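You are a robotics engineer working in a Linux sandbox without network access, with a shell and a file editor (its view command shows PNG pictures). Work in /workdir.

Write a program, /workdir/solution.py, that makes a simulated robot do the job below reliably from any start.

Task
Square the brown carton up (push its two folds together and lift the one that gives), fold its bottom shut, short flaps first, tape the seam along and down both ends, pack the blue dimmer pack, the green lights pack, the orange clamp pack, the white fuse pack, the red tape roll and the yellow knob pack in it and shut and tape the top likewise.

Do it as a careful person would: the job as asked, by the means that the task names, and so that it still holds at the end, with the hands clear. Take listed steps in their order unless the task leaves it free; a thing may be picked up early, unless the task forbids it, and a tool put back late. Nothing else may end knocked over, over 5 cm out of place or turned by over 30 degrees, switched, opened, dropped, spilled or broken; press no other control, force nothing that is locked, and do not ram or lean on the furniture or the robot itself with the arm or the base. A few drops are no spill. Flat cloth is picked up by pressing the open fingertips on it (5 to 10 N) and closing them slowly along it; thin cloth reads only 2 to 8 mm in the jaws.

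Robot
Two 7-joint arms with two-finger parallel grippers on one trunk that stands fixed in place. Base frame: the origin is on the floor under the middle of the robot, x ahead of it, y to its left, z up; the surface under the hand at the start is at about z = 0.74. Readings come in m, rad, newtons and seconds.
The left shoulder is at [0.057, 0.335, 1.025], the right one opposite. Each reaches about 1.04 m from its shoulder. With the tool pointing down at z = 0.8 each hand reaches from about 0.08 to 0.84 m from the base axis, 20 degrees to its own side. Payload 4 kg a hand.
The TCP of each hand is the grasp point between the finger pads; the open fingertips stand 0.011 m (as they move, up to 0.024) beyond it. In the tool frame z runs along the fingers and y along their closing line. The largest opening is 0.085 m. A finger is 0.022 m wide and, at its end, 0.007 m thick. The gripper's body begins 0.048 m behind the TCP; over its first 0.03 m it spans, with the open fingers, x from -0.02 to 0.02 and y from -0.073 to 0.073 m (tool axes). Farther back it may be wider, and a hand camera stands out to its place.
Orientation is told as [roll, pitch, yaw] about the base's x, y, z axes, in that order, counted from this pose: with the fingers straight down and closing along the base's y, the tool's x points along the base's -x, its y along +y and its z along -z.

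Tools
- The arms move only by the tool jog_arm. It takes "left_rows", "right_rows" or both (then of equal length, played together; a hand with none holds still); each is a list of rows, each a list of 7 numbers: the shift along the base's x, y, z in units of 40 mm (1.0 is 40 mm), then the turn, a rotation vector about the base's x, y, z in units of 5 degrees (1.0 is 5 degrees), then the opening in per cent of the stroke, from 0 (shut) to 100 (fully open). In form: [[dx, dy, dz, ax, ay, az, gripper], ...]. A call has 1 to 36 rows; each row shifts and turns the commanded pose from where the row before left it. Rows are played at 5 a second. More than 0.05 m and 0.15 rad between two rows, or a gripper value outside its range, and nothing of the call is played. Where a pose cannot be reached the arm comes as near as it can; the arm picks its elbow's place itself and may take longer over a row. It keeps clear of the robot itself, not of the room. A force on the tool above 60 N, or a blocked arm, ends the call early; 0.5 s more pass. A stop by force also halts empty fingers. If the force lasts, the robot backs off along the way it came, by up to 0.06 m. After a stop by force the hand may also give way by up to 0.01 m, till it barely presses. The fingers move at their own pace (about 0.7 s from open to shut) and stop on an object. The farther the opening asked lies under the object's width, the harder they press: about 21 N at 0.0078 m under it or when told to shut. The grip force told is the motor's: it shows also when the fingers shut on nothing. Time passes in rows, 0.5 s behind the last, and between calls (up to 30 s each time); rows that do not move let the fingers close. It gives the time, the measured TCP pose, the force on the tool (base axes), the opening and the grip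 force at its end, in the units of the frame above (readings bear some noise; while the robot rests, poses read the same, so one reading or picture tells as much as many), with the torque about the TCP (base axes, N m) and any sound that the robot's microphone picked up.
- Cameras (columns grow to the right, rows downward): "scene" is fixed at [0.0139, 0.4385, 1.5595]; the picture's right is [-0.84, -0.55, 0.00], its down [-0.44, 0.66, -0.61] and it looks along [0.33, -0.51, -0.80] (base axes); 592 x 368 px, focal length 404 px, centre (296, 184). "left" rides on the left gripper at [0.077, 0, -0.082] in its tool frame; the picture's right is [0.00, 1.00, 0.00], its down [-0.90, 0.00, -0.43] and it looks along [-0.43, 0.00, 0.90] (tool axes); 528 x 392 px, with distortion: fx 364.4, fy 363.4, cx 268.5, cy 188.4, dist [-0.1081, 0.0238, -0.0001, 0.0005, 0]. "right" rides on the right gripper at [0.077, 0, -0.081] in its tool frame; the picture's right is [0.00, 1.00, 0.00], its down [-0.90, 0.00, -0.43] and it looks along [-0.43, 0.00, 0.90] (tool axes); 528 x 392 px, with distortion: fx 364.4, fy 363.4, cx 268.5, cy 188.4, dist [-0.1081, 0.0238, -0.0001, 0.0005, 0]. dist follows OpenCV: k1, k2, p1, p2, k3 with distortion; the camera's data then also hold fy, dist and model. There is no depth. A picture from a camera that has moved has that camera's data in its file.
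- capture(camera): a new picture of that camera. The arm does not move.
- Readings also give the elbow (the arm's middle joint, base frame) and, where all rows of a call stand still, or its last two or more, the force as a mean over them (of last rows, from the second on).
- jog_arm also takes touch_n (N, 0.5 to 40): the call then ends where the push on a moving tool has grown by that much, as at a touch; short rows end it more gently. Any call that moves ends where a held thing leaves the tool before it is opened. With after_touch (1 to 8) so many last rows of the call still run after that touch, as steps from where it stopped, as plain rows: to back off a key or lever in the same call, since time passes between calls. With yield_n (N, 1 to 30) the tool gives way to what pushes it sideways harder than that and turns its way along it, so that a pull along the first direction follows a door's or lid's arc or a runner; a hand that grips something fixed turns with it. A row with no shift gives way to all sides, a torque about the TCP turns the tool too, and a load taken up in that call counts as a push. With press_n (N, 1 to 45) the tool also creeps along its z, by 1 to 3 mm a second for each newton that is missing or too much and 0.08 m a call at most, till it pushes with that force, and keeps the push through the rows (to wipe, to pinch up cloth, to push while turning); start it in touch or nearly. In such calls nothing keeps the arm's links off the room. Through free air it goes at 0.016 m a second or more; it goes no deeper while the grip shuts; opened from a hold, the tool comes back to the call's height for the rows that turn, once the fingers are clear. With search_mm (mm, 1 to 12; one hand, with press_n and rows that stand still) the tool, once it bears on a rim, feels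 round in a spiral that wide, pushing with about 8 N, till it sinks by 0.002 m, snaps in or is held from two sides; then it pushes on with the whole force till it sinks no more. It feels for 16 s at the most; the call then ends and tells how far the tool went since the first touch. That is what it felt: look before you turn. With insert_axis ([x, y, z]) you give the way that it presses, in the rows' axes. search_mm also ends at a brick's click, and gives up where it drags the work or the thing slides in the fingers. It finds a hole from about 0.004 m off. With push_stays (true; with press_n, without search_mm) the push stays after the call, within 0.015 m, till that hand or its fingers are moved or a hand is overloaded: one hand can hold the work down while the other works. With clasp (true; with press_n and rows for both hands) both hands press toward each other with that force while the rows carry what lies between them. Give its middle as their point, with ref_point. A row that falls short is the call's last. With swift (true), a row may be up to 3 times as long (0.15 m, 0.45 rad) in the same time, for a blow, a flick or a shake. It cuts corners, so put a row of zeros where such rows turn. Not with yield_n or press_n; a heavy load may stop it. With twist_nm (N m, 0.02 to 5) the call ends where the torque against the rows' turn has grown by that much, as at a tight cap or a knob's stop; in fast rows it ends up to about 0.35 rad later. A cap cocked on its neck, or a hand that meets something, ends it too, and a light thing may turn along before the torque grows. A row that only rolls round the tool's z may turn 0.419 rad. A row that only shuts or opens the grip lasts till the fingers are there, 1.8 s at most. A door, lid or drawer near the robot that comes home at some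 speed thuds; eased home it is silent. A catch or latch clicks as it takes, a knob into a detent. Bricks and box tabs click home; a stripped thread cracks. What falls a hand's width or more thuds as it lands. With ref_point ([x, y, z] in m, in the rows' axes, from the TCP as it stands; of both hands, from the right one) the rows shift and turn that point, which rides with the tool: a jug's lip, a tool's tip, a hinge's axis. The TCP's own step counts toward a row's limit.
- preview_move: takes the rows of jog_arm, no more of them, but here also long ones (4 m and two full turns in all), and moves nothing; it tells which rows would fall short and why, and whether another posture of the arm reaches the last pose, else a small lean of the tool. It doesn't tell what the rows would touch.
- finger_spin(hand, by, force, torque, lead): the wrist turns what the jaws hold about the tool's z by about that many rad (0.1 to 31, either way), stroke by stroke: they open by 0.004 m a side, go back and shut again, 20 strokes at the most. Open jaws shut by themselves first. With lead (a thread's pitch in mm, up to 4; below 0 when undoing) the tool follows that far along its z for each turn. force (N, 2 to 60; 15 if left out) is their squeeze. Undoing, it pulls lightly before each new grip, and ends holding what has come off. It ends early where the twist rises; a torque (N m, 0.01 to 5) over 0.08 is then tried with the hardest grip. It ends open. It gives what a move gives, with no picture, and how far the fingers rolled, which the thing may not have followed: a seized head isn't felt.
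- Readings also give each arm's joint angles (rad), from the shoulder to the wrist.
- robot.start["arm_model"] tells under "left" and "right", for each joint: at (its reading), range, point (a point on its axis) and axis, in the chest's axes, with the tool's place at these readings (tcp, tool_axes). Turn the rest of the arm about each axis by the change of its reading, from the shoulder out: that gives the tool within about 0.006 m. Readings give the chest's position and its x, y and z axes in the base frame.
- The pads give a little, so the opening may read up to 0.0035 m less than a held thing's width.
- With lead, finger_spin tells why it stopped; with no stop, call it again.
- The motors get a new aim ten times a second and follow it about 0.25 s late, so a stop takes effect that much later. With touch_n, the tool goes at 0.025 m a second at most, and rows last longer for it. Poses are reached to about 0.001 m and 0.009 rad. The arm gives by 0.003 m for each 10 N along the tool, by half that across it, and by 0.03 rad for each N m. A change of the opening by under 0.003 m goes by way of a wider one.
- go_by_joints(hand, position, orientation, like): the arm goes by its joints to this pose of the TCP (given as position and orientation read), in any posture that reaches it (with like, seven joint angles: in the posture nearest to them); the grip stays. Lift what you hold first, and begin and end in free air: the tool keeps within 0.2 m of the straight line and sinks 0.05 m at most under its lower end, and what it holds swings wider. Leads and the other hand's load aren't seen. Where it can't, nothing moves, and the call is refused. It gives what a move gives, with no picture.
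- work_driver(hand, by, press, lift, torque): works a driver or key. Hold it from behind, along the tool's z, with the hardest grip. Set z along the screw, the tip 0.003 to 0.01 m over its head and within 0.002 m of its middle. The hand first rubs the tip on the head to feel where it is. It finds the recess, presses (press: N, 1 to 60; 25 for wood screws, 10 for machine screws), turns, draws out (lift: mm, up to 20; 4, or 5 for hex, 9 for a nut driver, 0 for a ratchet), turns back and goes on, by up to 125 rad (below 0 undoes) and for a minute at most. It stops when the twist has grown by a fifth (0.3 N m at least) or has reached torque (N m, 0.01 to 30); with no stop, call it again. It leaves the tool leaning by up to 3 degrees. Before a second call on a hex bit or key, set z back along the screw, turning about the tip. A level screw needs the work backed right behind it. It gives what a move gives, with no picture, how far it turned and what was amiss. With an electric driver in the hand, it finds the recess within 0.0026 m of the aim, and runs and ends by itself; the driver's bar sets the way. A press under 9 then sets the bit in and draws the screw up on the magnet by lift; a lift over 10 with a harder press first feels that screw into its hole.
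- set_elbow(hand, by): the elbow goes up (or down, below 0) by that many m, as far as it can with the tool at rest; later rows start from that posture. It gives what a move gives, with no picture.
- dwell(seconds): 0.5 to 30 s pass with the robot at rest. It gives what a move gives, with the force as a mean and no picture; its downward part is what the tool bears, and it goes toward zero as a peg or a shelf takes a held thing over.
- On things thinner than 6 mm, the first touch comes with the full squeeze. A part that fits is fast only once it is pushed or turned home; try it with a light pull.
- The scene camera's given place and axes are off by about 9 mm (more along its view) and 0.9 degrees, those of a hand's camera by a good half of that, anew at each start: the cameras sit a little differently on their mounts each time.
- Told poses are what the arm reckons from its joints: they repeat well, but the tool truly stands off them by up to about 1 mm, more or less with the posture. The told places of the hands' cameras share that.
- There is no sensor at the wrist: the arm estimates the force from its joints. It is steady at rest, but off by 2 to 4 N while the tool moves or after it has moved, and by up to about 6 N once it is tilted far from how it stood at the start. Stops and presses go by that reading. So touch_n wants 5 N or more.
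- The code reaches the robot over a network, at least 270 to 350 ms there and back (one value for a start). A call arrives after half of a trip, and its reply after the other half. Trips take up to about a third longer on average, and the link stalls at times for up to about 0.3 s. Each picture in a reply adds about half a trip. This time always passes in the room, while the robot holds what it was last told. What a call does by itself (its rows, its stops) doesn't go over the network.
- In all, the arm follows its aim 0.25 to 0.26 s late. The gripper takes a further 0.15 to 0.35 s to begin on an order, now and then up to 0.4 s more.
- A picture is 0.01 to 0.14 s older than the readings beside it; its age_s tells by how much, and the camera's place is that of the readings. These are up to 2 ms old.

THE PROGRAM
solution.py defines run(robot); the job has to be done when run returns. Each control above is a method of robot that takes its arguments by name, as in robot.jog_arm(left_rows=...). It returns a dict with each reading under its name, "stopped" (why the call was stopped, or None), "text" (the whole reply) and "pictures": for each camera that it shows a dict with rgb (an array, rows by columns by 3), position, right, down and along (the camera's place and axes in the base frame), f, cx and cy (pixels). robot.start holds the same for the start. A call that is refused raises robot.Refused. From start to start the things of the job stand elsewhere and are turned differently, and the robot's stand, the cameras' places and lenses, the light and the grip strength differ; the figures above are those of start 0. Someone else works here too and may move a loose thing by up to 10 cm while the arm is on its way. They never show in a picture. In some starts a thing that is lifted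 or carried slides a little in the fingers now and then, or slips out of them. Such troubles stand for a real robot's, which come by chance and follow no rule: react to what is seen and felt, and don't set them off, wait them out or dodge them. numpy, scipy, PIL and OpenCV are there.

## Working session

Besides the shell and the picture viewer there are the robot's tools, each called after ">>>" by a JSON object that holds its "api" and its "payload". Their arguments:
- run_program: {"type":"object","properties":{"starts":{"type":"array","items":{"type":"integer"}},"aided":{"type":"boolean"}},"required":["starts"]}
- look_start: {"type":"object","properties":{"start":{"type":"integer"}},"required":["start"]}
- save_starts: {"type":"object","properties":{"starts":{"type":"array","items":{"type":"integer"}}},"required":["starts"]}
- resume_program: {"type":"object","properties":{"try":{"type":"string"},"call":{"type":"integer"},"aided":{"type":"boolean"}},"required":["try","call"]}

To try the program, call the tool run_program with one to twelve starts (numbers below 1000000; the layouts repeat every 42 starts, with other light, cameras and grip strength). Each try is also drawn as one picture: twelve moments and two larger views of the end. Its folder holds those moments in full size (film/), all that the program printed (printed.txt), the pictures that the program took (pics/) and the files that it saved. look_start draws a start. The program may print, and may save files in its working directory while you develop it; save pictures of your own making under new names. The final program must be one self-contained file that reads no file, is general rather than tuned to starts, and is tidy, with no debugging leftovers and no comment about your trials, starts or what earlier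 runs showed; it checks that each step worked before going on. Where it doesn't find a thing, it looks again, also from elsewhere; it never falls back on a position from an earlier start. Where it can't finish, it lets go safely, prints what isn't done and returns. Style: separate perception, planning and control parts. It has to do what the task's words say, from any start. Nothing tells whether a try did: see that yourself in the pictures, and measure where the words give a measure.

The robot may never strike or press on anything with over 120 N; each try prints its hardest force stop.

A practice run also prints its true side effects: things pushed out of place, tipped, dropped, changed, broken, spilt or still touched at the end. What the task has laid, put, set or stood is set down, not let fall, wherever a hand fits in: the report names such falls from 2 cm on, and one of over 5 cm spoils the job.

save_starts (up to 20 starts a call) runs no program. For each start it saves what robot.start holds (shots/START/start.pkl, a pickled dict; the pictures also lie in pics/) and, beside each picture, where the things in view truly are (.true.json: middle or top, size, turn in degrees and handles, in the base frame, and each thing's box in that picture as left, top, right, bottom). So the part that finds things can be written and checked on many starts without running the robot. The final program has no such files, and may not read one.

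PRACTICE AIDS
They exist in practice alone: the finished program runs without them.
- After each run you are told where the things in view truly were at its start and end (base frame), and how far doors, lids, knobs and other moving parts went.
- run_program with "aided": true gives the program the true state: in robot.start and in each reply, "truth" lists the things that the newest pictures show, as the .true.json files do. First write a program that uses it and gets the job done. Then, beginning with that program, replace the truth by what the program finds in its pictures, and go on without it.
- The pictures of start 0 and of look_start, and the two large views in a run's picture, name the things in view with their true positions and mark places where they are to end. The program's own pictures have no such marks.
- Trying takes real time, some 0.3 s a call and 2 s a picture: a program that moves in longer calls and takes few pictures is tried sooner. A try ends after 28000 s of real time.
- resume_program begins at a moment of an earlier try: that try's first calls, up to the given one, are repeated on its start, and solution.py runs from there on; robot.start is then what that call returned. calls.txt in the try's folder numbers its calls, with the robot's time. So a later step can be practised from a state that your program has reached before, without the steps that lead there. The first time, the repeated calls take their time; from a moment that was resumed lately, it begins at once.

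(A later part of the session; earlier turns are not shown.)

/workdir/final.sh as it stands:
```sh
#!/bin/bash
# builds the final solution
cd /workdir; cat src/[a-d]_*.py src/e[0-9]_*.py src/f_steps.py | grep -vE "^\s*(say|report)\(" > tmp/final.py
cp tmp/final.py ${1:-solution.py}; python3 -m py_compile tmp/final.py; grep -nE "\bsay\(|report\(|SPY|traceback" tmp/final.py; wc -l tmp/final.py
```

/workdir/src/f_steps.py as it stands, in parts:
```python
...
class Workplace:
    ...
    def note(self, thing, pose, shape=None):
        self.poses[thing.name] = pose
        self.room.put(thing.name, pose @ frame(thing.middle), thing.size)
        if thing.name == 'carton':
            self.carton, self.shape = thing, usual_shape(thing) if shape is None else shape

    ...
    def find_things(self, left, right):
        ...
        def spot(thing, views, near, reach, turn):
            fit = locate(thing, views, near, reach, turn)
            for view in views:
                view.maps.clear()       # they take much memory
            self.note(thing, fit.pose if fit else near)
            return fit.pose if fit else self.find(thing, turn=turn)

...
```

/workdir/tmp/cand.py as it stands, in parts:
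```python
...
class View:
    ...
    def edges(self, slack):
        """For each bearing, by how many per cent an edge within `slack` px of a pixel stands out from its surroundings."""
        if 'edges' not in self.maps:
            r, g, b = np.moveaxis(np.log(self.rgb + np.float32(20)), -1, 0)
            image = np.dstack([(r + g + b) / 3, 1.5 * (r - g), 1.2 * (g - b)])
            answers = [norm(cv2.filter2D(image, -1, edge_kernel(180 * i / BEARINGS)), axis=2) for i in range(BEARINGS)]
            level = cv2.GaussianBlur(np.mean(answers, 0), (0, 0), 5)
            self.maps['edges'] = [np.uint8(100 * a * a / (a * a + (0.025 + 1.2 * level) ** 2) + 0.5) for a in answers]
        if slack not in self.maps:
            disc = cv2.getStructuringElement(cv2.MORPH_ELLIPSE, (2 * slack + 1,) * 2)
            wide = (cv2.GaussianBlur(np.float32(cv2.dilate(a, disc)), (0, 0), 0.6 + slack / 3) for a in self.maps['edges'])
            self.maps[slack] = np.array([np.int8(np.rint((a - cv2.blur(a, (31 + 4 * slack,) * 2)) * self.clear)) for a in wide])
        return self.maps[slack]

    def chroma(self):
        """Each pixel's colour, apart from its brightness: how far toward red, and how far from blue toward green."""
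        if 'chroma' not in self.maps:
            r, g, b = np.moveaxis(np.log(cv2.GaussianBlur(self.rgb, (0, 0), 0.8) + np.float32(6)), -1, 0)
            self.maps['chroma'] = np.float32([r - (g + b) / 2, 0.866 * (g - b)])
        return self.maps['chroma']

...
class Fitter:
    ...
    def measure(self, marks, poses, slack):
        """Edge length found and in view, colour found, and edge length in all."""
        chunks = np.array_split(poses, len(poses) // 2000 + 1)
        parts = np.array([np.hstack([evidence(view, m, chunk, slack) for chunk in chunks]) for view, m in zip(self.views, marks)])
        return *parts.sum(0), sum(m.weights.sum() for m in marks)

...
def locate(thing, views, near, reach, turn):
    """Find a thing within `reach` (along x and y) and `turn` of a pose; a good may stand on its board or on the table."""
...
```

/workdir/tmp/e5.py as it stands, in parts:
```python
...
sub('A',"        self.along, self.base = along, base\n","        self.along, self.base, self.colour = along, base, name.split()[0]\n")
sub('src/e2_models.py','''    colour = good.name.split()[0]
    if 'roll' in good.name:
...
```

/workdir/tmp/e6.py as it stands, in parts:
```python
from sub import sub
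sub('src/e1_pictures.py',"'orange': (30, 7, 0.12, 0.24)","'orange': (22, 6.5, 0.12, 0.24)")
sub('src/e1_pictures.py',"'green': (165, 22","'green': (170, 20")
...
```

View /workdir/tmp/allpics.png

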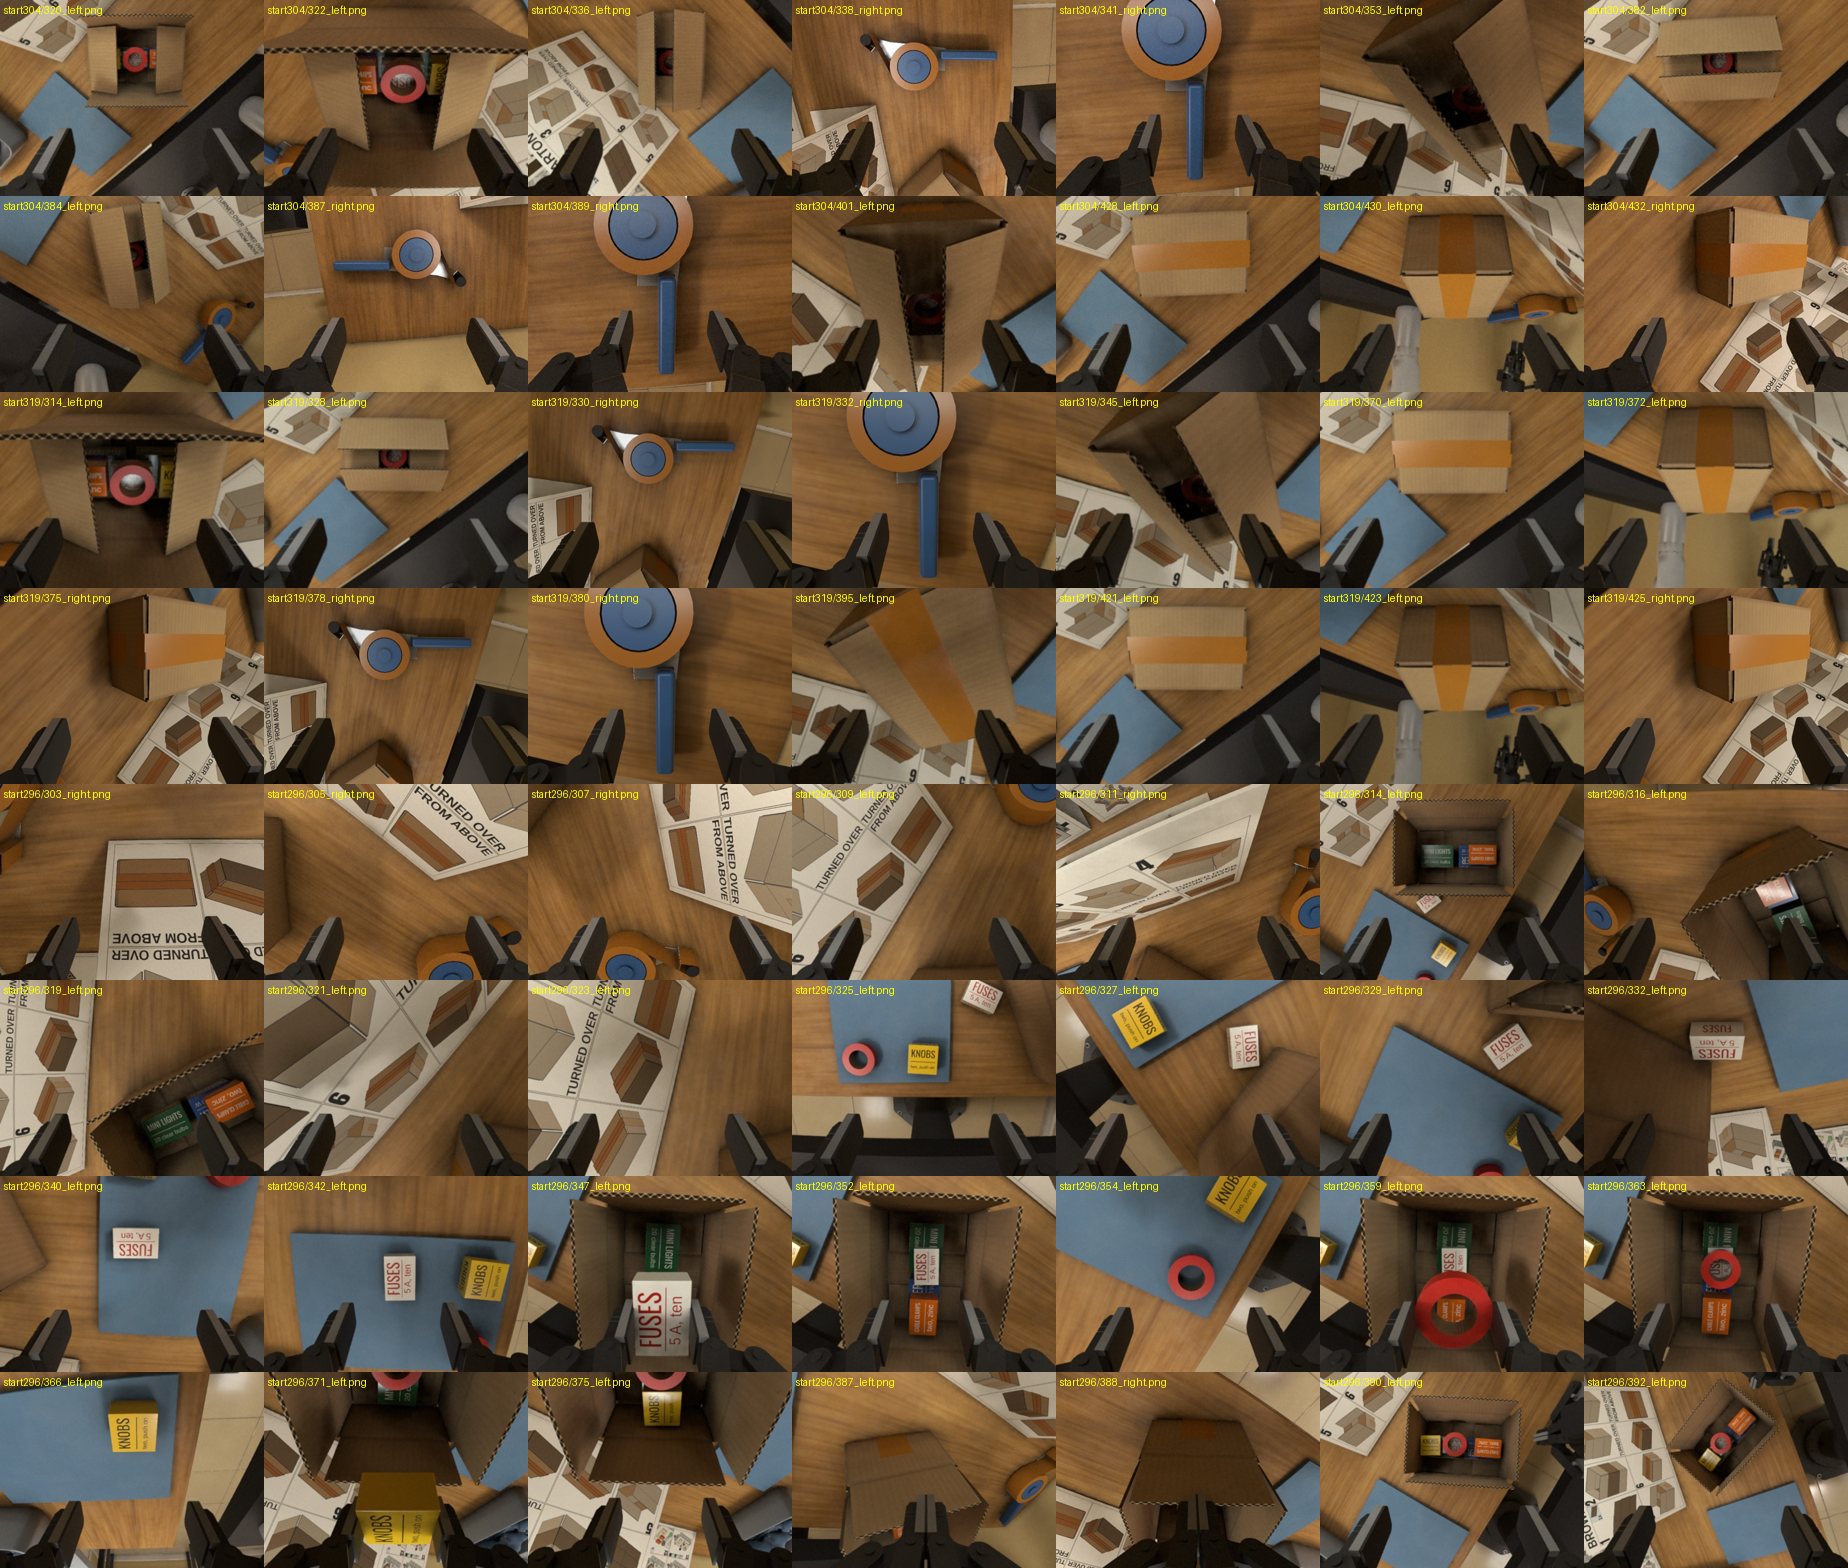

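```bash
cd /workdir && cp old/v80/f_steps.py src/f_steps.py && python3 - <<'E'
def sub(f,a,b):
    s=open(f).read(); assert s.count(a)==1,(f,a); open(f,'w').write(s.replace(a,b))
sub('src/e2_models.py','len(poses) // 2000 + 1','len(poses) // 400 + 1')
sub('src/e1_pictures.py','''    def chroma(self):
''','''    def slim(self):
        """Drop the maps that are soon made again; they take much memory."""
        self.maps = {name: self.maps[name] for name in ('edges', 'chroma') if name in self.maps}

    def chroma(self):
''')
sub('src/f_steps.py','''            fit = locate(thing, views, near, reach, turn)
            self.note(thing, fit.pose if fit else near)
''','''            fit = locate(thing, views, near, reach, turn)
            for view in views:
                view.slim()
            self.note(thing, fit.pose if fit else near)
''')
E
./final.sh tmp/cand.py
python3 - <<'E'
s=open('/workdir/tmp/cand.py').read()
a="        if slack not in self.maps:\n"
assert s.count(a)==1
open('/workdir/tmp/cand2.py','w').write(s.replace(a,a+"            for old in [name for name in self.maps if not isinstance(name, str)][:-2]:\n                del self.maps[old]\n"))
E
(SOL=tmp/cand.py OMP_NUM_THREADS=1 timeout 50 python3 tmp/mem.py > tmp/m1.txt &  SOL=tmp/cand2.py OMP_NUM_THREADS=1 timeout 50 python3 tmp/mem.py > tmp/m2.txt; wait); paste tmp/m1.txt tmp/m2.txt
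```

```text
2445 tmp/final.py
import                 now  102 MB peak  102 MB  0.3s	import                 now  102 MB peak  103 MB  0.3s
views                  now  118 MB peak  118 MB  0.5s	views                  now  118 MB peak  118 MB  0.5s
mount                  now  160 MB peak  177 MB  1.1s	mount                  now  160 MB peak  177 MB  1.1s
mount                  now  159 MB peak  182 MB  1.7s	mount                  now  159 MB peak  182 MB  1.7s
table                  now  186 MB peak  195 MB  2.0s	table                  now  186 MB peak  195 MB  2.0s
leaflet                now  270 MB peak  270 MB  4.2s	leaflet                now  256 MB peak  255 MB  4.2s
       (array([ 0.56115, -0.15472,  0.74   ]), np.float64(0.45886))	       (array([ 0.56115, -0.15472,  0.74   ]), np.float64(0.45886))
carton                 now  355 MB peak  355 MB  8.1s	carton                 now  338 MB peak  338 MB  8.1s
       (array([ 0.33865, -0.06764,  0.74   ]), np.float64(0.42929))	       (array([ 0.33865, -0.06764,  0.74   ]), np.float64(0.42929))
tape gun               now  295 MB peak  355 MB  8.7s	tape gun               now  290 MB peak  338 MB  8.7s
       (array([ 0.53975, -0.56296,  0.769  ]), np.float64(0.42184))	       (array([ 0.53975, -0.56296,  0.769  ]), np.float64(0.42184))
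goods board            now  306 MB peak  355 MB  10.0s	goods board            now  294 MB peak  338 MB  9.9s
       (array([0.379  , 0.18916, 0.74   ]), np.float64(0.49544))	       (array([0.379  , 0.18916, 0.74   ]), np.float64(0.49544))
blue dimmer pack       now  297 MB peak  355 MB  12.1s	blue dimmer pack       now  296 MB peak  338 MB  12.0s
       (array([0.479  , 0.24024, 0.771  ]), np.float64(0.36888))	       (array([0.479  , 0.24024, 0.771  ]), np.float64(0.36888))
green lights pack      now  297 MB peak  355 MB  14.3s	green lights pack      now  296 MB peak  338 MB  14.1s
       (array([0.477  , 0.13473, 0.771  ]), np.float64(0.3533))	       (array([0.477  , 0.13473, 0.771  ]), np.float64(0.3533))
orange clamp pack      now  320 MB peak  355 MB  15.9s	orange clamp pack      now  321 MB peak  338 MB  15.8s
       (array([0.3796 , 0.24087, 0.766  ]), np.float64(0.47101))	       (array([0.3796 , 0.24087, 0.766  ]), np.float64(0.47101))
white fuse pack        now  317 MB peak  355 MB  17.4s	white fuse pack        now  320 MB peak  338 MB  17.2s
       (array([0.3784 , 0.13601, 0.762  ]), np.float64(0.54784))	       (array([0.3784 , 0.13601, 0.762  ]), np.float64(0.54784))
red tape roll          now  317 MB peak  355 MB  18.7s	red tape roll          now  320 MB peak  338 MB  18.6s
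       (array([0.28286, 0.24213, 0.7605 ]), np.float64(0.42951))	       (array([0.28286, 0.24213, 0.7605 ]), np.float64(0.42951))
yellow knob pack       now  314 MB peak  355 MB  20.1s	yellow knob pack       now  317 MB peak  338 MB  19.9s
       (array([0.28071, 0.13733, 0.765  ]), np.float64(0.48165))	       (array([0.28071, 0.13733, 0.765  ]), np.float64(0.48165))
carton                 now  268 MB peak  355 MB  21.8s	carton                 now  245 MB peak  338 MB  21.6s
       (array([ 0.4226, -0.0715,  0.8605]), np.float64(0.42504))	       (array([ 0.4226, -0.0715,  0.8605]), np.float64(0.42504))
approach               now  268 MB peak  355 MB  21.8s	approach               now  245 MB peak  338 MB  21.6s
```

```bash
cd /workdir && cp old/v80/e2_models.py src/e2_models.py && ./final.sh && diff old/final80.py solution.py; OMP_NUM_THREADS=1 timeout 50 python3 tmp/mem.py | tail -22; cp solution.py old/final82.py; mkdir -p old/v82; cp src/*.py old/v82/
```

```text
2445 tmp/final.py
1292a1293,1296
>     def slim(self):
>         """Drop the maps that are soon made again; they take much memory."""
>         self.maps = {name: self.maps[name] for name in ('edges', 'chroma') if name in self.maps}
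> 
1896a1901,1902
>             for view in views:
>                 view.slim()
       (array([ 0.56115, -0.15472,  0.74   ]), np.float64(0.45886))
carton                 now  359 MB peak  359 MB  8.4s
       (array([ 0.33865, -0.06764,  0.74   ]), np.float64(0.42929))
tape gun               now  296 MB peak  359 MB  9.1s
       (array([ 0.53978, -0.56285,  0.769  ]), np.float64(0.42299))
goods board            now  311 MB peak  359 MB  10.3s
       (array([0.379  , 0.18916, 0.74   ]), np.float64(0.49544))
blue dimmer pack       now  296 MB peak  359 MB  12.3s
       (array([0.479  , 0.24024, 0.771  ]), np.float64(0.36888))
green lights pack      now  296 MB peak  359 MB  14.3s
       (array([0.47686, 0.13473, 0.771  ]), np.float64(0.35223))
orange clamp pack      now  321 MB peak  359 MB  15.8s
       (array([0.3796 , 0.24087, 0.766  ]), np.float64(0.47101))
white fuse pack        now  318 MB peak  359 MB  17.1s
       (array([0.3784 , 0.13601, 0.762  ]), np.float64(0.54784))
red tape roll          now  318 MB peak  359 MB  18.4s
       (array([0.28271, 0.24198, 0.7605 ]), np.float64(0.42886))
yellow knob pack       now  316 MB peak  359 MB  19.6s
       (array([0.28071, 0.13733, 0.765  ]), np.float64(0.48165))
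carton                 now  273 MB peak  359 MB  21.3s
       (array([ 0.423 , -0.0718,  0.8605]), np.float64(0.43196))
approach               now  273 MB peak  359 MB  21.3s
```

>>> {"api": "run_program", "payload": {"starts": [339,343,349,351,353,357,362,365,367,376]}}

```text
start 339: the program ran to its end; ended at 924 s after 310 calls; force stops 0; side effects: none; picture: runs/082_start339/film.png
truly, at the start (base frame, m): blue dimmer pack middle [0.664, 0.048, 0.771], turned -87.0 degrees; brown carton inside top [0.43, -0.259, 0.813], turned -102.0 degrees; green lights pack middle [0.666, -0.058, 0.771], turned -91.0 degrees; orange clamp pack middle [0.564, 0.047, 0.766], turned -92.0 degrees; white fuse pack middle [0.566, -0.059, 0.762], turned -85.0 degrees; red tape roll middle [0.466, 0.045, 0.76], turned -89.0 degrees; yellow knob pack middle [0.468, -0.061, 0.765], turned -93.0 degrees; goods board middle [0.565, -0.005, 0.745], turned -89.0 degrees; brown carton back wall middle [0.445, -0.405, 0.751], turned to 178.0 degrees (shut 90.0, open 0.0); brown carton back top flap middle [0.53, -0.423, 0.751], turned to 0.0 degrees (shut 90.0, open 0.0); grey laundry basket middle [0.73, 0.225, 0.785], turned 180.0 degrees; blue t-shirt middle [0.753, 0.233, 0.788], its own corners (two of the hem, then the upper outer ends) [[0.744, 0.327, 0.748], [0.772, 0.223, 0.746], [0.623, 0.313, 0.756], [0.812, 0.302, 0.745]], the middle of its top edge [0.72, 0.122, 0.748], 12% lying open; brown carton back bottom flap middle [0.361, -0.388, 0.751], turned to 0.0 degrees (shut 90.0, open 0.0); brown carton front top flap middle [0.558, -0.286, 0.742], turned to 0.0 degrees (shut 90.0, open 0.0); brown carton left wall middle [0.48, -0.239,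 0.748], turned to 2.0 degrees (shut 90.0, open 0.0); brown carton left top flap middle [0.561, -0.256, 0.748], turned to 0.0 degrees (shut 90.0, open 0.0)
truly, at the end (base frame, m): brown carton middle [0.397, -0.21, 0.792], turned 35.0 degrees; blue tape gun middle [0.503, -0.671, 0.769], turned -4.0 degrees
truly, parts that move: brown carton back wall turns from 90 (shut) to 0 (open) degrees: 178 at the start, 53 to 178 on the way, 92.3 at the end; brown carton back top flap turns from 90 (shut) to 0 (open) degrees: 0 at the start, -19.9 to 90.3 on the way, 90.1 at the end; brown carton back bottom flap turns from 90 (shut) to 0 (open) degrees: 0 at the start, -21.3 to 90.4 on the way, 90 at the end; brown carton front top flap turns from 90 (shut) to 0 (open) degrees: 0 at the start, -18.6 to 90.3 on the way, 90.3 at the end; brown carton left wall turns from 90 (shut) to 0 (open) degrees: 2 at the start, 2 to 127 on the way, 87.7 at the end; brown carton left top flap turns from 90 (shut) to 0 (open) degrees: 0 at the start, 0 to 106.7 on the way, 90 at the end; brown carton front bottom flap turns from 90 (shut) to 0 (open) degrees: 0 at the start, -19 to 90.5 on the way, 90 at the end; brown carton left bottom flap turns from 90 (shut) to 0 (open) degrees: 0 at the start, 0 to 155.4 on the way, 89.7 at the end
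The carton is packed, shut and taped.

start 343: the program ran to its end; ended at 1009 s after 353 calls; force stops 0; side effects: none; picture: runs/082_start343/film.png
truly, at the start (base frame, m): brown carton middle [0.385, -0.265, 0.742], turned -114.0 degrees; blue dimmer pack middle [0.371, 0.009, 0.771], turned 179.0 degrees; brown carton inside top [0.344, -0.247, 0.813], turned -114.0 degrees; green lights pack middle [0.265, 0.014, 0.771], turned 175.0 degrees; orange clamp pack middle [0.377, 0.109, 0.766], turned 174.0 degrees; white fuse pack middle [0.271, 0.114, 0.762], turned -179.0 degrees; red tape roll middle [0.382, 0.207, 0.76], turned 177.0 degrees; yellow knob pack middle [0.276, 0.212, 0.765], turned 173.0 degrees; carton leaflet middle [0.667, -0.32, 0.873], turned -91.0 degrees; brown carton back top flap middle [0.406, -0.428, 0.751], turned to 0.0 degrees (shut 90.0, open 0.0); brown carton front top flap middle [0.464, -0.301, 0.742], turned to 0.0 degrees (shut 90.0, open 0.0); brown carton left top flap middle [0.473, -0.272, 0.748], turned to 0.0 degrees (shut 90.0, open 0.0); goods board middle [0.325, 0.111, 0.745], turned 177.0 degrees; brown carton back wall middle [0.327, -0.393, 0.751], turned to 178.0 degrees (shut 90.0, open 0.0); brown carton left wall middle [0.397, -0.238, 0.748], turned to 2.0 degrees (shut 90.0, open 0.0); brown carton left bottom flap middle [0.322, -0.204, 0.748], turned to 0.0 degrees (shut 90.0, open 0.0)
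truly, at the end (base frame, m): brown carton middle [0.369, -0.168, 0.792], turned 45.0 degrees; blue tape gun middle [0.401, -0.651, 0.769], turned 14.0 degrees
truly, parts that move: brown carton back top flap turns from 90 (shut) to 0 (open) degrees: 0 at the start, -20.6 to 90.5 on the way, 90 at the end; brown carton front top flap turns from 90 (shut) to 0 (open) degrees: 0 at the start, -20.4 to 90.4 on the way, 90.3 at the end; brown carton left top flap turns from 90 (shut) to 0 (open) degrees: 0 at the start, 0 to 106.7 on the way, 90 at the end; brown carton back wall turns from 90 (shut) to 0 (open) degrees: 178 at the start, 45 to 178 on the way, 92 at the end; brown carton left wall turns from 90 (shut) to 0 (open) degrees: 2 at the start, 2 to 135 on the way, 88 at the end; brown carton left bottom flap turns from 90 (shut) to 0 (open) degrees: 0 at the start, 0 to 158.2 on the way, 89.7 at the end; brown carton back bottom flap turns from 90 (shut) to 0 (open) degrees: 0 at the start, -22.3 to 90.4 on the way, 90 at the end; brown carton front bottom flap turns from 90 (shut) to 0 (open) degrees: 0 at the start, -20.5 to 90.5 on the way, 90 at the end
Trying again to tape the bottom: the right hand has lost its hold.
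Trying again to tape the bottom: the arms find no way to do it.
The carton is packed, shut and taped.

start 349: the program ran to its end; ended at 1197 s after 421 calls; force stops 0; side effects: none; picture: runs/082_start349/film.png
truly, at the start (base frame, m): blue dimmer pack middle [0.274, 0.27, 0.771], turned 8.0 degrees; brown carton inside top [0.35, -0.149, 0.813], turned -85.0 degrees; green lights pack middle [0.379, 0.282, 0.771], turned 4.0 degrees; orange clamp pack middle [0.285, 0.171, 0.766], turned 3.0 degrees; white fuse pack middle [0.39, 0.183, 0.762], turned 10.0 degrees; red tape roll middle [0.296, 0.074, 0.76], turned 6.0 degrees; yellow knob pack middle [0.401, 0.085, 0.765], turned 2.0 degrees; carton leaflet middle [0.656, -0.214, 0.873], turned -84.0 degrees; brown carton back top flap middle [0.493, -0.276, 0.751], turned to 0.0 degrees (shut 90.0, open 0.0); blue t-shirt middle [0.653, 0.383, 0.788], its own corners (two of the hem, then the upper outer ends) [[0.644, 0.477, 0.748], [0.672, 0.373, 0.746], [0.523, 0.463, 0.756], [0.712, 0.452, 0.745]], the middle of its top edge [0.62, 0.272, 0.748], 12% lying open; brown carton front top flap middle [0.48, -0.137, 0.742], turned to 0.0 degrees (shut 90.0, open 0.0); grey laundry basket middle [0.63, 0.375, 0.785], turned 180.0 degrees; brown carton left top flap middle [0.473, -0.107, 0.748], turned to 0.0 degrees (shut 90.0, open 0.0); brown carton back wall middle [0.407, -0.284, 0.751], turned to 178.0 degrees (shut 90.0, open 0.0); brown carton left wall middle [0.391, -0.115, 0.748], turned to 2.0 degrees (shut 90.0, open 0.0); brown carton back bottom flap middle [0.321, -0.292, 0.751], turned to 0.0 degrees (shut 90.0, open 0.0)
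truly, at the end (base frame, m): brown carton middle [0.317, -0.083, 0.792], turned 60.0 degrees; blue tape gun middle [0.399, -0.548, 0.769], turned -4.0 degrees; blue t-shirt middle [0.653, 0.383, 0.788], its own corners (two of the hem, then the upper outer ends) [[0.644, 0.477, 0.748], [0.672, 0.373, 0.746], [0.523, 0.463, 0.756], [0.712, 0.452, 0.745]], the middle of its top edge [0.62, 0.272, 0.748], 12% lying open; goods board middle [0.336, 0.177, 0.745], turned 6.0 degrees; grey laundry basket middle [0.63, 0.375, 0.785], turned 180.0 degrees
truly, parts that move: brown carton back top flap turns from 90 (shut) to 0 (open) degrees: 0 at the start, -20.3 to 90.5 on the way, 89.9 at the end; brown carton front top flap turns from 90 (shut) to 0 (open) degrees: 0 at the start, -20.6 to 90.4 on the way, 90.3 at the end; brown carton left top flap turns from 90 (shut) to 0 (open) degrees: 0 at the start, 0 to 106.8 on the way, 90 at the end; brown carton back wall turns from 90 (shut) to 0 (open) degrees: 178 at the start, 45 to 178 on the way, 91.4 at the end; brown carton left wall turns from 90 (shut) to 0 (open) degrees: 2 at the start, 2 to 135 on the way, 88.6 at the end; brown carton back bottom flap turns from 90 (shut) to 0 (open) degrees: 0 at the start, -21.2 to 90.3 on the way, 90 at the end; brown carton left bottom flap turns from 90 (shut) to 0 (open) degrees: 0 at the start, 0 to 150.3 on the way, 89.7 at the end; brown carton front bottom flap turns from 90 (shut) to 0 (open) degrees: 0 at the start, -21.4 to 90.4 on the way, 90 at the end
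Trying again to tape the bottom: the right hand has lost its hold.
Trying again to pack the blue dimmer pack: the fingers meet something on their way down.
Trying again to pack the blue dimmer pack: the fingers meet something on their way down.
Trying again to pack the blue dimmer pack: the blue dimmer pack does not stay in its place.
The carton is packed, shut and taped.

start 351: the program ran to its end; ended at 953 s after 326 calls; force stops 0; side effects: none; picture: runs/082_start351/film.png
truly, at the start (base frame, m): brown carton middle [0.456, -0.199, 0.742], turned -81.0 degrees; blue dimmer pack middle [0.583, 0.143, 0.771], turned -87.0 degrees; brown carton inside top [0.412, -0.206, 0.813], turned -81.0 degrees; green lights pack middle [0.584, 0.037, 0.771], turned -91.0 degrees; orange clamp pack middle [0.483, 0.141, 0.766], turned -92.0 degrees; white fuse pack middle [0.484, 0.035, 0.762], turned -85.0 degrees; red tape roll middle [0.385, 0.14, 0.76], turned -89.0 degrees; yellow knob pack middle [0.386, 0.034, 0.765], turned -93.0 degrees; brown carton back wall middle [0.478, -0.337, 0.751], turned to 178.0 degrees (shut 90.0, open 0.0); goods board middle [0.483, 0.089, 0.745], turned -89.0 degrees; brown carton back top flap middle [0.563, -0.324, 0.751], turned to 0.0 degrees (shut 90.0, open 0.0); brown carton back bottom flap middle [0.393, -0.351, 0.751], turned to 0.0 degrees (shut 90.0, open 0.0); brown carton front top flap middle [0.542, -0.186, 0.742], turned to 0.0 degrees (shut 90.0, open 0.0); brown carton left wall middle [0.452, -0.169, 0.748], turned to 2.0 degrees (shut 90.0, open 0.0); brown carton left top flap middle [0.533, -0.157, 0.748], turned to 0.0 degrees (shut 90.0, open 0.0); brown carton front bottom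 flap middle [0.371, -0.212, 0.742], turned to 0.0 degrees (shut 90.0, open 0.0)
truly, at the end (base frame, m): brown carton middle [0.446, -0.133, 0.792], turned 30.0 degrees; blue tape gun middle [0.487, -0.603, 0.769], turned 1.0 degrees
truly, parts that move: brown carton back wall turns from 90 (shut) to 0 (open) degrees: 178 at the start, 45 to 178 on the way, 90.1 at the end; brown carton back top flap turns from 90 (shut) to 0 (open) degrees: 0 at the start, -19.7 to 90.2 on the way, 89.9 at the end; brown carton back bottom flap turns from 90 (shut) to 0 (open) degrees: 0 at the start, -21.5 to 90.4 on the way, 90 at the end; brown carton front top flap turns from 90 (shut) to 0 (open) degrees: 0 at the start, -19.4 to 90.3 on the way, 90.3 at the end; brown carton left wall turns from 90 (shut) to 0 (open) degrees: 2 at the start, 2 to 135 on the way, 89.9 at the end; brown carton left top flap turns from 90 (shut) to 0 (open) degrees: 0 at the start, 0 to 106.7 on the way, 90 at the end; brown carton front bottom flap turns from 90 (shut) to 0 (open) degrees: 0 at the start, -19.7 to 90.5 on the way, 90 at the end; brown carton left bottom flap turns from 90 (shut) to 0 (open) degrees: 0 at the start, 0 to 158.5 on the way, 89.7 at the end
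The carton is packed, shut and taped.

start 353: the program ran to its end; ended at 978 s after 341 calls; force stops 0; side effects: none; picture: runs/082_start353/film.png
truly, at the start (base frame, m): blue dimmer pack middle [0.47, 0.092, 0.771], turned -87.0 degrees; brown carton inside top [0.329, -0.225, 0.813], turned -80.0 degrees; green lights pack middle [0.471, -0.014, 0.771], turned -91.0 degrees; orange clamp pack middle [0.37, 0.091, 0.766], turned -92.0 degrees; white fuse pack middle [0.371, -0.015, 0.762], turned -85.0 degrees; red tape roll middle [0.272, 0.09, 0.76], turned -89.0 degrees; yellow knob pack middle [0.273, -0.016, 0.765], turned -93.0 degrees; carton leaflet middle [0.64, -0.315, 0.873], turned -83.0 degrees; brown carton back top flap middle [0.483, -0.338, 0.751], turned to 0.0 degrees (shut 90.0, open 0.0); blue t-shirt middle [0.653, 0.283, 0.788], its own corners (two of the hem, then the upper outer ends) [[0.644, 0.377, 0.748], [0.672, 0.273, 0.746], [0.523, 0.363, 0.756], [0.712, 0.352, 0.745]], the middle of its top edge [0.62, 0.172, 0.748], 12% lying open; goods board middle [0.371, 0.039, 0.745], turned -89.0 degrees; brown carton back wall middle [0.398, -0.354, 0.751], turned to 178.0 degrees (shut 90.0, open 0.0); grey laundry basket middle [0.63, 0.275, 0.785], turned 180.0 degrees; brown carton back bottom flap middle [0.313, -0.37, 0.751], turned to 0.0 degrees (shut 90.0, open 0.0); brown carton front top flap middle [0.458, -0.201, 0.742], turned to 0.0 degrees (shut 90.0, open 0.0); brown carton left top flap middle [0.448, -0.172, 0.748], turned to 0.0 degrees (shut 90.0, open 0.0)
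truly, at the end (base frame, m): brown carton middle [0.326, -0.199, 0.792], turned 50.0 degrees; blue tape gun middle [0.398, -0.651, 0.769], turned 2.0 degrees; blue t-shirt middle [0.653, 0.283, 0.788], its own corners (two of the hem, then the upper outer ends) [[0.644, 0.377, 0.748], [0.672, 0.273, 0.746], [0.523, 0.363, 0.756], [0.712, 0.352, 0.745]], the middle of its top edge [0.62, 0.172, 0.748], 12% lying open; grey laundry basket middle [0.63, 0.275, 0.785], turned 180.0 degrees
truly, parts that move: brown carton back top flap turns from 90 (shut) to 0 (open) degrees: 0 at the start, -19.4 to 90.2 on the way, 90.1 at the end; brown carton back wall turns from 90 (shut) to 0 (open) degrees: 178 at the start, 45 to 178 on the way, 90.1 at the end; brown carton back bottom flap turns from 90 (shut) to 0 (open) degrees: 0 at the start, -21.1 to 90.4 on the way, 90 at the end; brown carton front top flap turns from 90 (shut) to 0 (open) degrees: 0 at the start, -20.7 to 90.3 on the way, 90.3 at the end; brown carton left top flap turns from 90 (shut) to 0 (open) degrees: 0 at the start, 0 to 106.7 on the way, 90 at the end; brown carton left wall turns from 90 (shut) to 0 (open) degrees: 2 at the start, 2 to 135 on the way, 89.9 at the end; brown carton front bottom flap turns from 90 (shut) to 0 (open) degrees: 0 at the start, -20.9 to 90.5 on the way, 90 at the end; brown carton left bottom flap turns from 90 (shut) to 0 (open) degrees: 0 at the start, 0 to 147.4 on the way, 89.7 at the end
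Trying again to tape the bottom: the right hand has lost its hold.
The carton is packed, shut and taped.

start 357: the program ran to its end; ended at 939 s after 322 calls; force stops 0; side effects: none; picture: runs/082_start357/film.png
truly, at the start (base frame, m): brown carton middle [0.37, -0.157, 0.742], turned -94.0 degrees; blue dimmer pack middle [0.485, 0.136, 0.771], turned -89.0 degrees; brown carton inside top [0.326, -0.154, 0.813], turned -94.0 degrees; green lights pack middle [0.483, 0.03, 0.771], turned -93.0 degrees; orange clamp pack middle [0.385, 0.137, 0.766], turned -94.0 degrees; white fuse pack middle [0.383, 0.031, 0.762], turned -87.0 degrees; red tape roll middle [0.287, 0.139, 0.76], turned -91.0 degrees; yellow knob pack middle [0.286, 0.033, 0.765], turned -95.0 degrees; carton leaflet middle [0.653, -0.268, 0.873], turned -91.0 degrees; brown carton back top flap middle [0.447, -0.303, 0.751], turned to 0.0 degrees (shut 90.0, open 0.0); brown carton front top flap middle [0.456, -0.163, 0.742], turned to 0.0 degrees (shut 90.0, open 0.0); brown carton left top flap middle [0.455, -0.133, 0.748], turned to 0.0 degrees (shut 90.0, open 0.0); brown carton back wall middle [0.361, -0.297, 0.751], turned to 178.0 degrees (shut 90.0, open 0.0); brown carton left wall middle [0.372, -0.127, 0.748], turned to 2.0 degrees (shut 90.0, open 0.0); brown carton back bottom flap middle [0.274, -0.291, 0.751], turned to 0.0 degrees (shut 90.0, open 0.0); goods board middle [0.384, 0.085, 0.745], turned -91.0 degrees
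truly, at the end (base frame, m): brown carton middle [0.367, -0.136, 0.792], turned 45.0 degrees; blue tape gun middle [0.376, -0.611, 0.769], turned 8.0 degrees
truly, parts that move: brown carton back top flap turns from 90 (shut) to 0 (open) degrees: 0 at the start, -19.8 to 90.3 on the way, 90.1 at the end; brown carton front top flap turns from 90 (shut) to 0 (open) degrees: 0 at the start, -20.5 to 90.3 on the way, 90.3 at the end; brown carton left top flap turns from 90 (shut) to 0 (open) degrees: 0 at the start, 0 to 106.7 on the way, 90 at the end; brown carton back wall turns from 90 (shut) to 0 (open) degrees: 178 at the start, 45 to 178 on the way, 90.5 at the end; brown carton left wall turns from 90 (shut) to 0 (open) degrees: 2 at the start, 2 to 135 on the way, 89.5 at the end; brown carton back bottom flap turns from 90 (shut) to 0 (open) degrees: 0 at the start, -20.6 to 90.5 on the way, 90 at the end; brown carton left bottom flap turns from 90 (shut) to 0 (open) degrees: 0 at the start, 0 to 148.4 on the way, 89.7 at the end; brown carton front bottom flap turns from 90 (shut) to 0 (open) degrees: 0 at the start, -20.3 to 90.5 on the way, 90 at the end
The carton is packed, shut and taped.

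start 362: the program ran to its end; ended at 940 s after 339 calls; force stops 0; side effects: none; picture: runs/082_start362/film.png
truly, at the start (base frame, m): brown carton middle [0.479, -0.07, 0.742], turned -69.0 degrees; blue dimmer pack middle [0.59, 0.242, 0.771], turned -88.0 degrees; brown carton inside top [0.438, -0.086, 0.813], turned -69.0 degrees; green lights pack middle [0.59, 0.136, 0.771], turned -92.0 degrees; orange clamp pack middle [0.49, 0.242, 0.766], turned -93.0 degrees; white fuse pack middle [0.49, 0.136, 0.762], turned -86.0 degrees; red tape roll middle [0.392, 0.242, 0.76], turned -90.0 degrees; yellow knob pack middle [0.392, 0.136, 0.765], turned -94.0 degrees; brown carton back wall middle [0.528, -0.202, 0.751], turned to 178.0 degrees (shut 90.0, open 0.0); brown carton back bottom flap middle [0.448, -0.232, 0.751], turned to 0.0 degrees (shut 90.0, open 0.0); brown carton back top flap middle [0.609, -0.171, 0.751], turned to 0.0 degrees (shut 90.0, open 0.0); goods board middle [0.49, 0.19, 0.745], turned -90.0 degrees; brown carton front bottom flap middle [0.399, -0.101, 0.742], turned to 0.0 degrees (shut 90.0, open 0.0); brown carton left wall middle [0.469, -0.042, 0.748], turned to 2.0 degrees (shut 90.0, open 0.0); brown carton left bottom flap middle [0.392, -0.071, 0.748], turned to 0.0 degrees (shut 90.0, open 0.0); brown carton front top flap middle [0.56, -0.04, 0.742], turned to 0.0 degrees (shut 90.0, open 0.0)
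truly, at the end (base frame, m): brown carton middle [0.413, -0.044, 0.792], turned 41.0 degrees; goods board middle [0.49, 0.19, 0.745], turned -90.0 degrees; blue tape gun middle [0.508, -0.456, 0.769], turned 5.0 degrees
truly, parts that move: brown carton back wall turns from 90 (shut) to 0 (open) degrees: 178 at the start, 45.6 to 178 on the way, 91.6 at the end; brown carton back bottom flap turns from 90 (shut) to 0 (open) degrees: 0 at the start, -20.5 to 90.4 on the way, 90 at the end; brown carton back top flap turns from 90 (shut) to 0 (open) degrees: 0 at the start, -20 to 90.3 on the way, 90.1 at the end; brown carton front bottom flap turns from 90 (shut) to 0 (open) degrees: 0 at the start, -20.6 to 90.5 on the way, 90 at the end; brown carton left wall turns from 90 (shut) to 0 (open) degrees: 2 at the start, 2 to 134.4 on the way, 88.4 at the end; brown carton left bottom flap turns from 90 (shut) to 0 (open) degrees: 0 at the start, 0 to 154.1 on the way, 89.7 at the end; brown carton front top flap turns from 90 (shut) to 0 (open) degrees: 0 at the start, -20.2 to 90.4 on the way, 90.3 at the end; brown carton left top flap turns from 90 (shut) to 0 (open) degrees: 0 at the start, 0 to 106.7 on the way, 90 at the end
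Trying again to pack the green lights pack: the left hand has lost its hold.
The carton is packed, shut and taped.

start 365: the program ran to its end; ended at 931 s after 327 calls; force stops 0; side effects: none; picture: runs/082_start365/film.png
truly, at the start (base frame, m): brown carton middle [0.453, -0.179, 0.742], turned -105.0 degrees; blue dimmer pack middle [0.586, 0.146, 0.771], turned -88.0 degrees; brown carton inside top [0.41, -0.167, 0.813], turned -105.0 degrees; green lights pack middle [0.586, 0.04, 0.771], turned -92.0 degrees; orange clamp pack middle [0.486, 0.146, 0.766], turned -93.0 degrees; white fuse pack middle [0.486, 0.04, 0.762], turned -86.0 degrees; red tape roll middle [0.388, 0.147, 0.76], turned -90.0 degrees; yellow knob pack middle [0.388, 0.041, 0.765], turned -94.0 degrees; goods board middle [0.486, 0.094, 0.745], turned -90.0 degrees; brown carton back wall middle [0.417, -0.314, 0.751], turned to 178.0 degrees (shut 90.0, open 0.0); brown carton back top flap middle [0.5, -0.336, 0.751], turned to 0.0 degrees (shut 90.0, open 0.0); brown carton front top flap middle [0.537, -0.201, 0.742], turned to 0.0 degrees (shut 90.0, open 0.0); brown carton left top flap middle [0.541, -0.171, 0.748], turned to 0.0 degrees (shut 90.0, open 0.0); brown carton left wall middle [0.461, -0.15, 0.748], turned to 2.0 degrees (shut 90.0, open 0.0); brown carton back bottom flap middle [0.334, -0.291, 0.751], turned to 0.0 degrees (shut 90.0, open 0.0); brown carton front bottom flap middle [0.37, -0.156, 0.742], turned to 0.0 degrees (shut 90.0, open 0.0)
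truly, at the end (base frame, m): brown carton middle [0.445, -0.125, 0.792], turned 29.0 degrees; blue tape gun middle [0.503, -0.6, 0.769], turned -2.0 degrees
truly, parts that move: brown carton back wall turns from 90 (shut) to 0 (open) degrees: 178 at the start, 45 to 178 on the way, 91 at the end; brown carton back top flap turns from 90 (shut) to 0 (open) degrees: 0 at the start, -20 to 90.2 on the way, 90 at the end; brown carton front top flap turns from 90 (shut) to 0 (open) degrees: 0 at the start, -20 to 90.3 on the way, 90.3 at the end; brown carton left top flap turns from 90 (shut) to 0 (open) degrees: 0 at the start, 0 to 106.7 on the way, 90 at the end; brown carton left wall turns from 90 (shut) to 0 (open) degrees: 2 at the start, 2 to 135 on the way, 89 at the end; brown carton back bottom flap turns from 90 (shut) to 0 (open) degrees: 0 at the start, -22.1 to 90.3 on the way, 90 at the end; brown carton front bottom flap turns from 90 (shut) to 0 (open) degrees: 0 at the start, -20.9 to 90.4 on the way, 90 at the end; brown carton left bottom flap turns from 90 (shut) to 0 (open) degrees: 0 at the start, 0 to 143.4 on the way, 89.7 at the end
Trying again to pack the white fuse pack: the left hand has lost its hold.
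The carton is packed, shut and taped.

start 367: the program ran to its end; ended at 1027 s after 355 calls; force stops 0; side effects: none; picture: runs/082_start367/film.png
truly, at the start (base frame, m): brown carton middle [0.341, -0.068, 0.742], turned -100.0 degrees; blue dimmer pack middle [0.48, 0.24, 0.771], turned -89.0 degrees; brown carton inside top [0.297, -0.06, 0.813], turned -100.0 degrees; green lights pack middle [0.479, 0.134, 0.771], turned -93.0 degrees; orange clamp pack middle [0.38, 0.242, 0.766], turned -94.0 degrees; white fuse pack middle [0.379, 0.136, 0.762], turned -87.0 degrees; red tape roll middle [0.282, 0.243, 0.76], turned -91.0 degrees; yellow knob pack middle [0.281, 0.137, 0.765], turned -95.0 degrees; goods board middle [0.379, 0.19, 0.745], turned -91.0 degrees; carton leaflet middle [0.654, -0.159, 0.873], turned -93.0 degrees; brown carton left top flap middle [0.427, -0.054, 0.748], turned to 0.0 degrees (shut 90.0, open 0.0); brown carton front top flap middle [0.425, -0.084, 0.742], turned to 0.0 degrees (shut 90.0, open 0.0); blue t-shirt middle [0.653, 0.433, 0.788], its own corners (two of the hem, then the upper outer ends) [[0.644, 0.527, 0.748], [0.672, 0.423, 0.746], [0.523, 0.513, 0.756], [0.712, 0.502, 0.745]], the middle of its top edge [0.62, 0.322, 0.748], 12% lying open; grey laundry basket middle [0.63, 0.425, 0.785], turned 180.0 degrees; brown carton left wall middle [0.346, -0.039, 0.748], turned to 2.0 degrees (shut 90.0, open 0.0); brown carton back top flap middle [0.4, -0.222, 0.751], turned to 0.0 degrees (shut 90.0, open 0.0)
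truly, at the end (base frame, m): brown carton middle [0.267, -0.068, 0.792], turned 69.0 degrees; blue tape gun middle [0.393, -0.503, 0.769], turned -1.0 degrees; brown carton left top flap middle [0.31, -0.153, 0.839], turned to 90.0 degrees (shut 90.0, open 0.0); brown carton left wall middle [0.298, -0.187, 0.792], turned to 88.4 degrees (shut 90.0, open 0.0); blue t-shirt middle [0.653, 0.433, 0.788], its own corners (two of the hem, then the upper outer ends) [[0.644, 0.527, 0.748], [0.672, 0.423, 0.746], [0.523, 0.513, 0.756], [0.712, 0.502, 0.745]], the middle of its top edge [0.62, 0.322, 0.748], 12% lying open; grey laundry basket middle [0.63, 0.425, 0.785], turned 180.0 degrees
truly, parts that move: brown carton left top flap turns from 90 (shut) to 0 (open) degrees: 0 at the start, 0 to 106.7 on the way, 90 at the end; brown carton front top flap turns from 90 (shut) to 0 (open) degrees: 0 at the start, -20.7 to 90.4 on the way, 90.4 at the end; brown carton left wall turns from 90 (shut) to 0 (open) degrees: 2 at the start, 2 to 126.9 on the way, 88.4 at the end; brown carton back top flap turns from 90 (shut) to 0 (open) degrees: 0 at the start, -20.2 to 90.3 on the way, 90.1 at the end; brown carton left bottom flap turns from 90 (shut) to 0 (open) degrees: 0 at the start, 0 to 146.9 on the way, 89.7 at the end; brown carton front bottom flap turns from 90 (shut) to 0 (open) degrees: 0 at the start, -19.8 to 90.4 on the way, 90 at the end; brown carton back wall turns from 90 (shut) to 0 (open) degrees: 178 at the start, 53.1 to 178 on the way, 91.6 at the end; brown carton back bottom flap turns from 90 (shut) to 0 (open) degrees: 0 at the start, -22.3 to 90.4 on the way, 90 at the end
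The carton is packed, shut and taped.

start 376: the program ran to its end; ended at 498 s after 161 calls; force stops 0; side effects: none; picture: runs/082_start376/film.png
truly, at the start (base frame, m): brown carton middle [0.42, -0.125, 0.742], turned -90.0 degrees; blue dimmer pack middle [0.54, 0.192, 0.771], turned -88.0 degrees; brown carton inside top [0.375, -0.125, 0.813], turned -90.0 degrees; green lights pack middle [0.54, 0.086, 0.771], turned -92.0 degrees; orange clamp pack middle [0.44, 0.192, 0.766], turned -93.0 degrees; white fuse pack middle [0.44, 0.086, 0.762], turned -86.0 degrees; red tape roll middle [0.342, 0.192, 0.76], turned -90.0 degrees; yellow knob pack middle [0.342, 0.086, 0.765], turned -94.0 degrees; brown carton back top flap middle [0.506, -0.265, 0.751], turned to 0.0 degrees (shut 90.0, open 0.0); brown carton back wall middle [0.42, -0.265, 0.751], turned to 178.0 degrees (shut 90.0, open 0.0); carton leaflet middle [0.71, -0.195, 0.873], turned -90.0 degrees; brown carton front top flap middle [0.506, -0.125, 0.742], turned to 0.0 degrees (shut 90.0, open 0.0); goods board middle [0.44, 0.14, 0.745], turned -90.0 degrees; brown carton left top flap middle [0.502, -0.095, 0.748], turned to 0.0 degrees (shut 90.0, open 0.0); brown carton back bottom flap middle [0.334, -0.265, 0.751], turned to 0.0 degrees (shut 90.0, open 0.0); brown carton left wall middle [0.42, -0.095, 0.748], turned to 2.0 degrees (shut 90.0, open 0.0)
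truly, at the end (base frame, m): brown carton middle [0.391, -0.146, 0.861], turned -136.0 degrees; blue dimmer pack middle [0.54, 0.192, 0.771], turned -88.0 degrees; green lights pack middle [0.539, 0.086, 0.771], turned -92.0 degrees; orange clamp pack middle [0.44, 0.193, 0.766], turned -93.0 degrees; white fuse pack middle [0.439, 0.087, 0.762], turned -86.0 degrees; red tape roll middle [0.342, 0.193, 0.76], turned -90.0 degrees; yellow knob pack middle [0.341, 0.087, 0.765], turned -94.0 degrees; brown carton right bottom flap middle [0.394, -0.243, 0.904], turned to 97.1 degrees (shut 90.0, open 0.0); brown carton right wall middle [0.369, -0.268, 0.861], turned to 90.0 degrees (shut 90.0, open 0.0); brown carton back bottom flap middle [0.472, -0.228, 0.934], turned to 53.1 degrees (shut 90.0, open 0.0); goods board middle [0.44, 0.141, 0.745], turned -90.0 degrees; brown carton back wall middle [0.492, -0.248, 0.861], turned to 90.0 degrees (shut 90.0, open 0.0); brown carton front bottom flap middle [0.411, -0.166, 0.933], turned to 53.6 degrees (shut 90.0, open 0.0); blue t-shirt middle [0.702, 0.384, 0.788], its own corners (two of the hem, then the upper outer ends) [[0.694, 0.478, 0.748], [0.721, 0.373, 0.746], [0.573, 0.464, 0.756], [0.762, 0.453, 0.745]], the middle of its top edge [0.67, 0.273, 0.748], 12% lying open
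truly, parts that move: brown carton back top flap turns from 90 (shut) to 0 (open) degrees: 0 at the start, -0.5 to 0.6 on the way, 0.1 at the end; brown carton back wall turns from 90 (shut) to 0 (open) degrees: 178 at the start, 45 to 178 on the way, 90 at the end; brown carton front top flap turns from 90 (shut) to 0 (open) degrees: 0 at the start, 0 to 2 on the way, 2 at the end; brown carton left top flap turns from 90 (shut) to 0 (open) degrees: 0 at the start, 0 to 0.7 on the way, 0.7 at the end; brown carton back bottom flap turns from 90 (shut) to 0 (open) degrees: 0 at the start, -21.2 to 90.7 on the way, 53.1 at the end; brown carton left wall turns from 90 (shut) to 0 (open) degrees: 2 at the start, 2 to 135 on the way, 90 at the end; brown carton left bottom flap turns from 90 (shut) to 0 (open) degrees: 0 at the start, 0 to 140.9 on the way, 87.1 at the end; brown carton front bottom flap turns from 90 (shut) to 0 (open) degrees: 0 at the start, -21 to 91 on the way, 53.6 at the end
Trying again to tape the bottom: the tape does not lie along the seam.
Trying again to tape the bottom: the arms find no way to do it.
Trying again to tape the bottom: the arms find no way to do it.
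Trying again to tape the bottom: the arms find no way to do it.
Could not tape the bottom: the arms find no way to do it. Not done: tape the bottom; put the tape gun aside; turn the carton over; pack the blue dimmer pack; pack the green lights pack; pack the orange clamp pack; pack the white fuse pack; pack the red tape roll; pack the yellow knob pack; fold the short top flaps; fold the long top flaps; tape the top; put the tape gun back; take the hands away.
```

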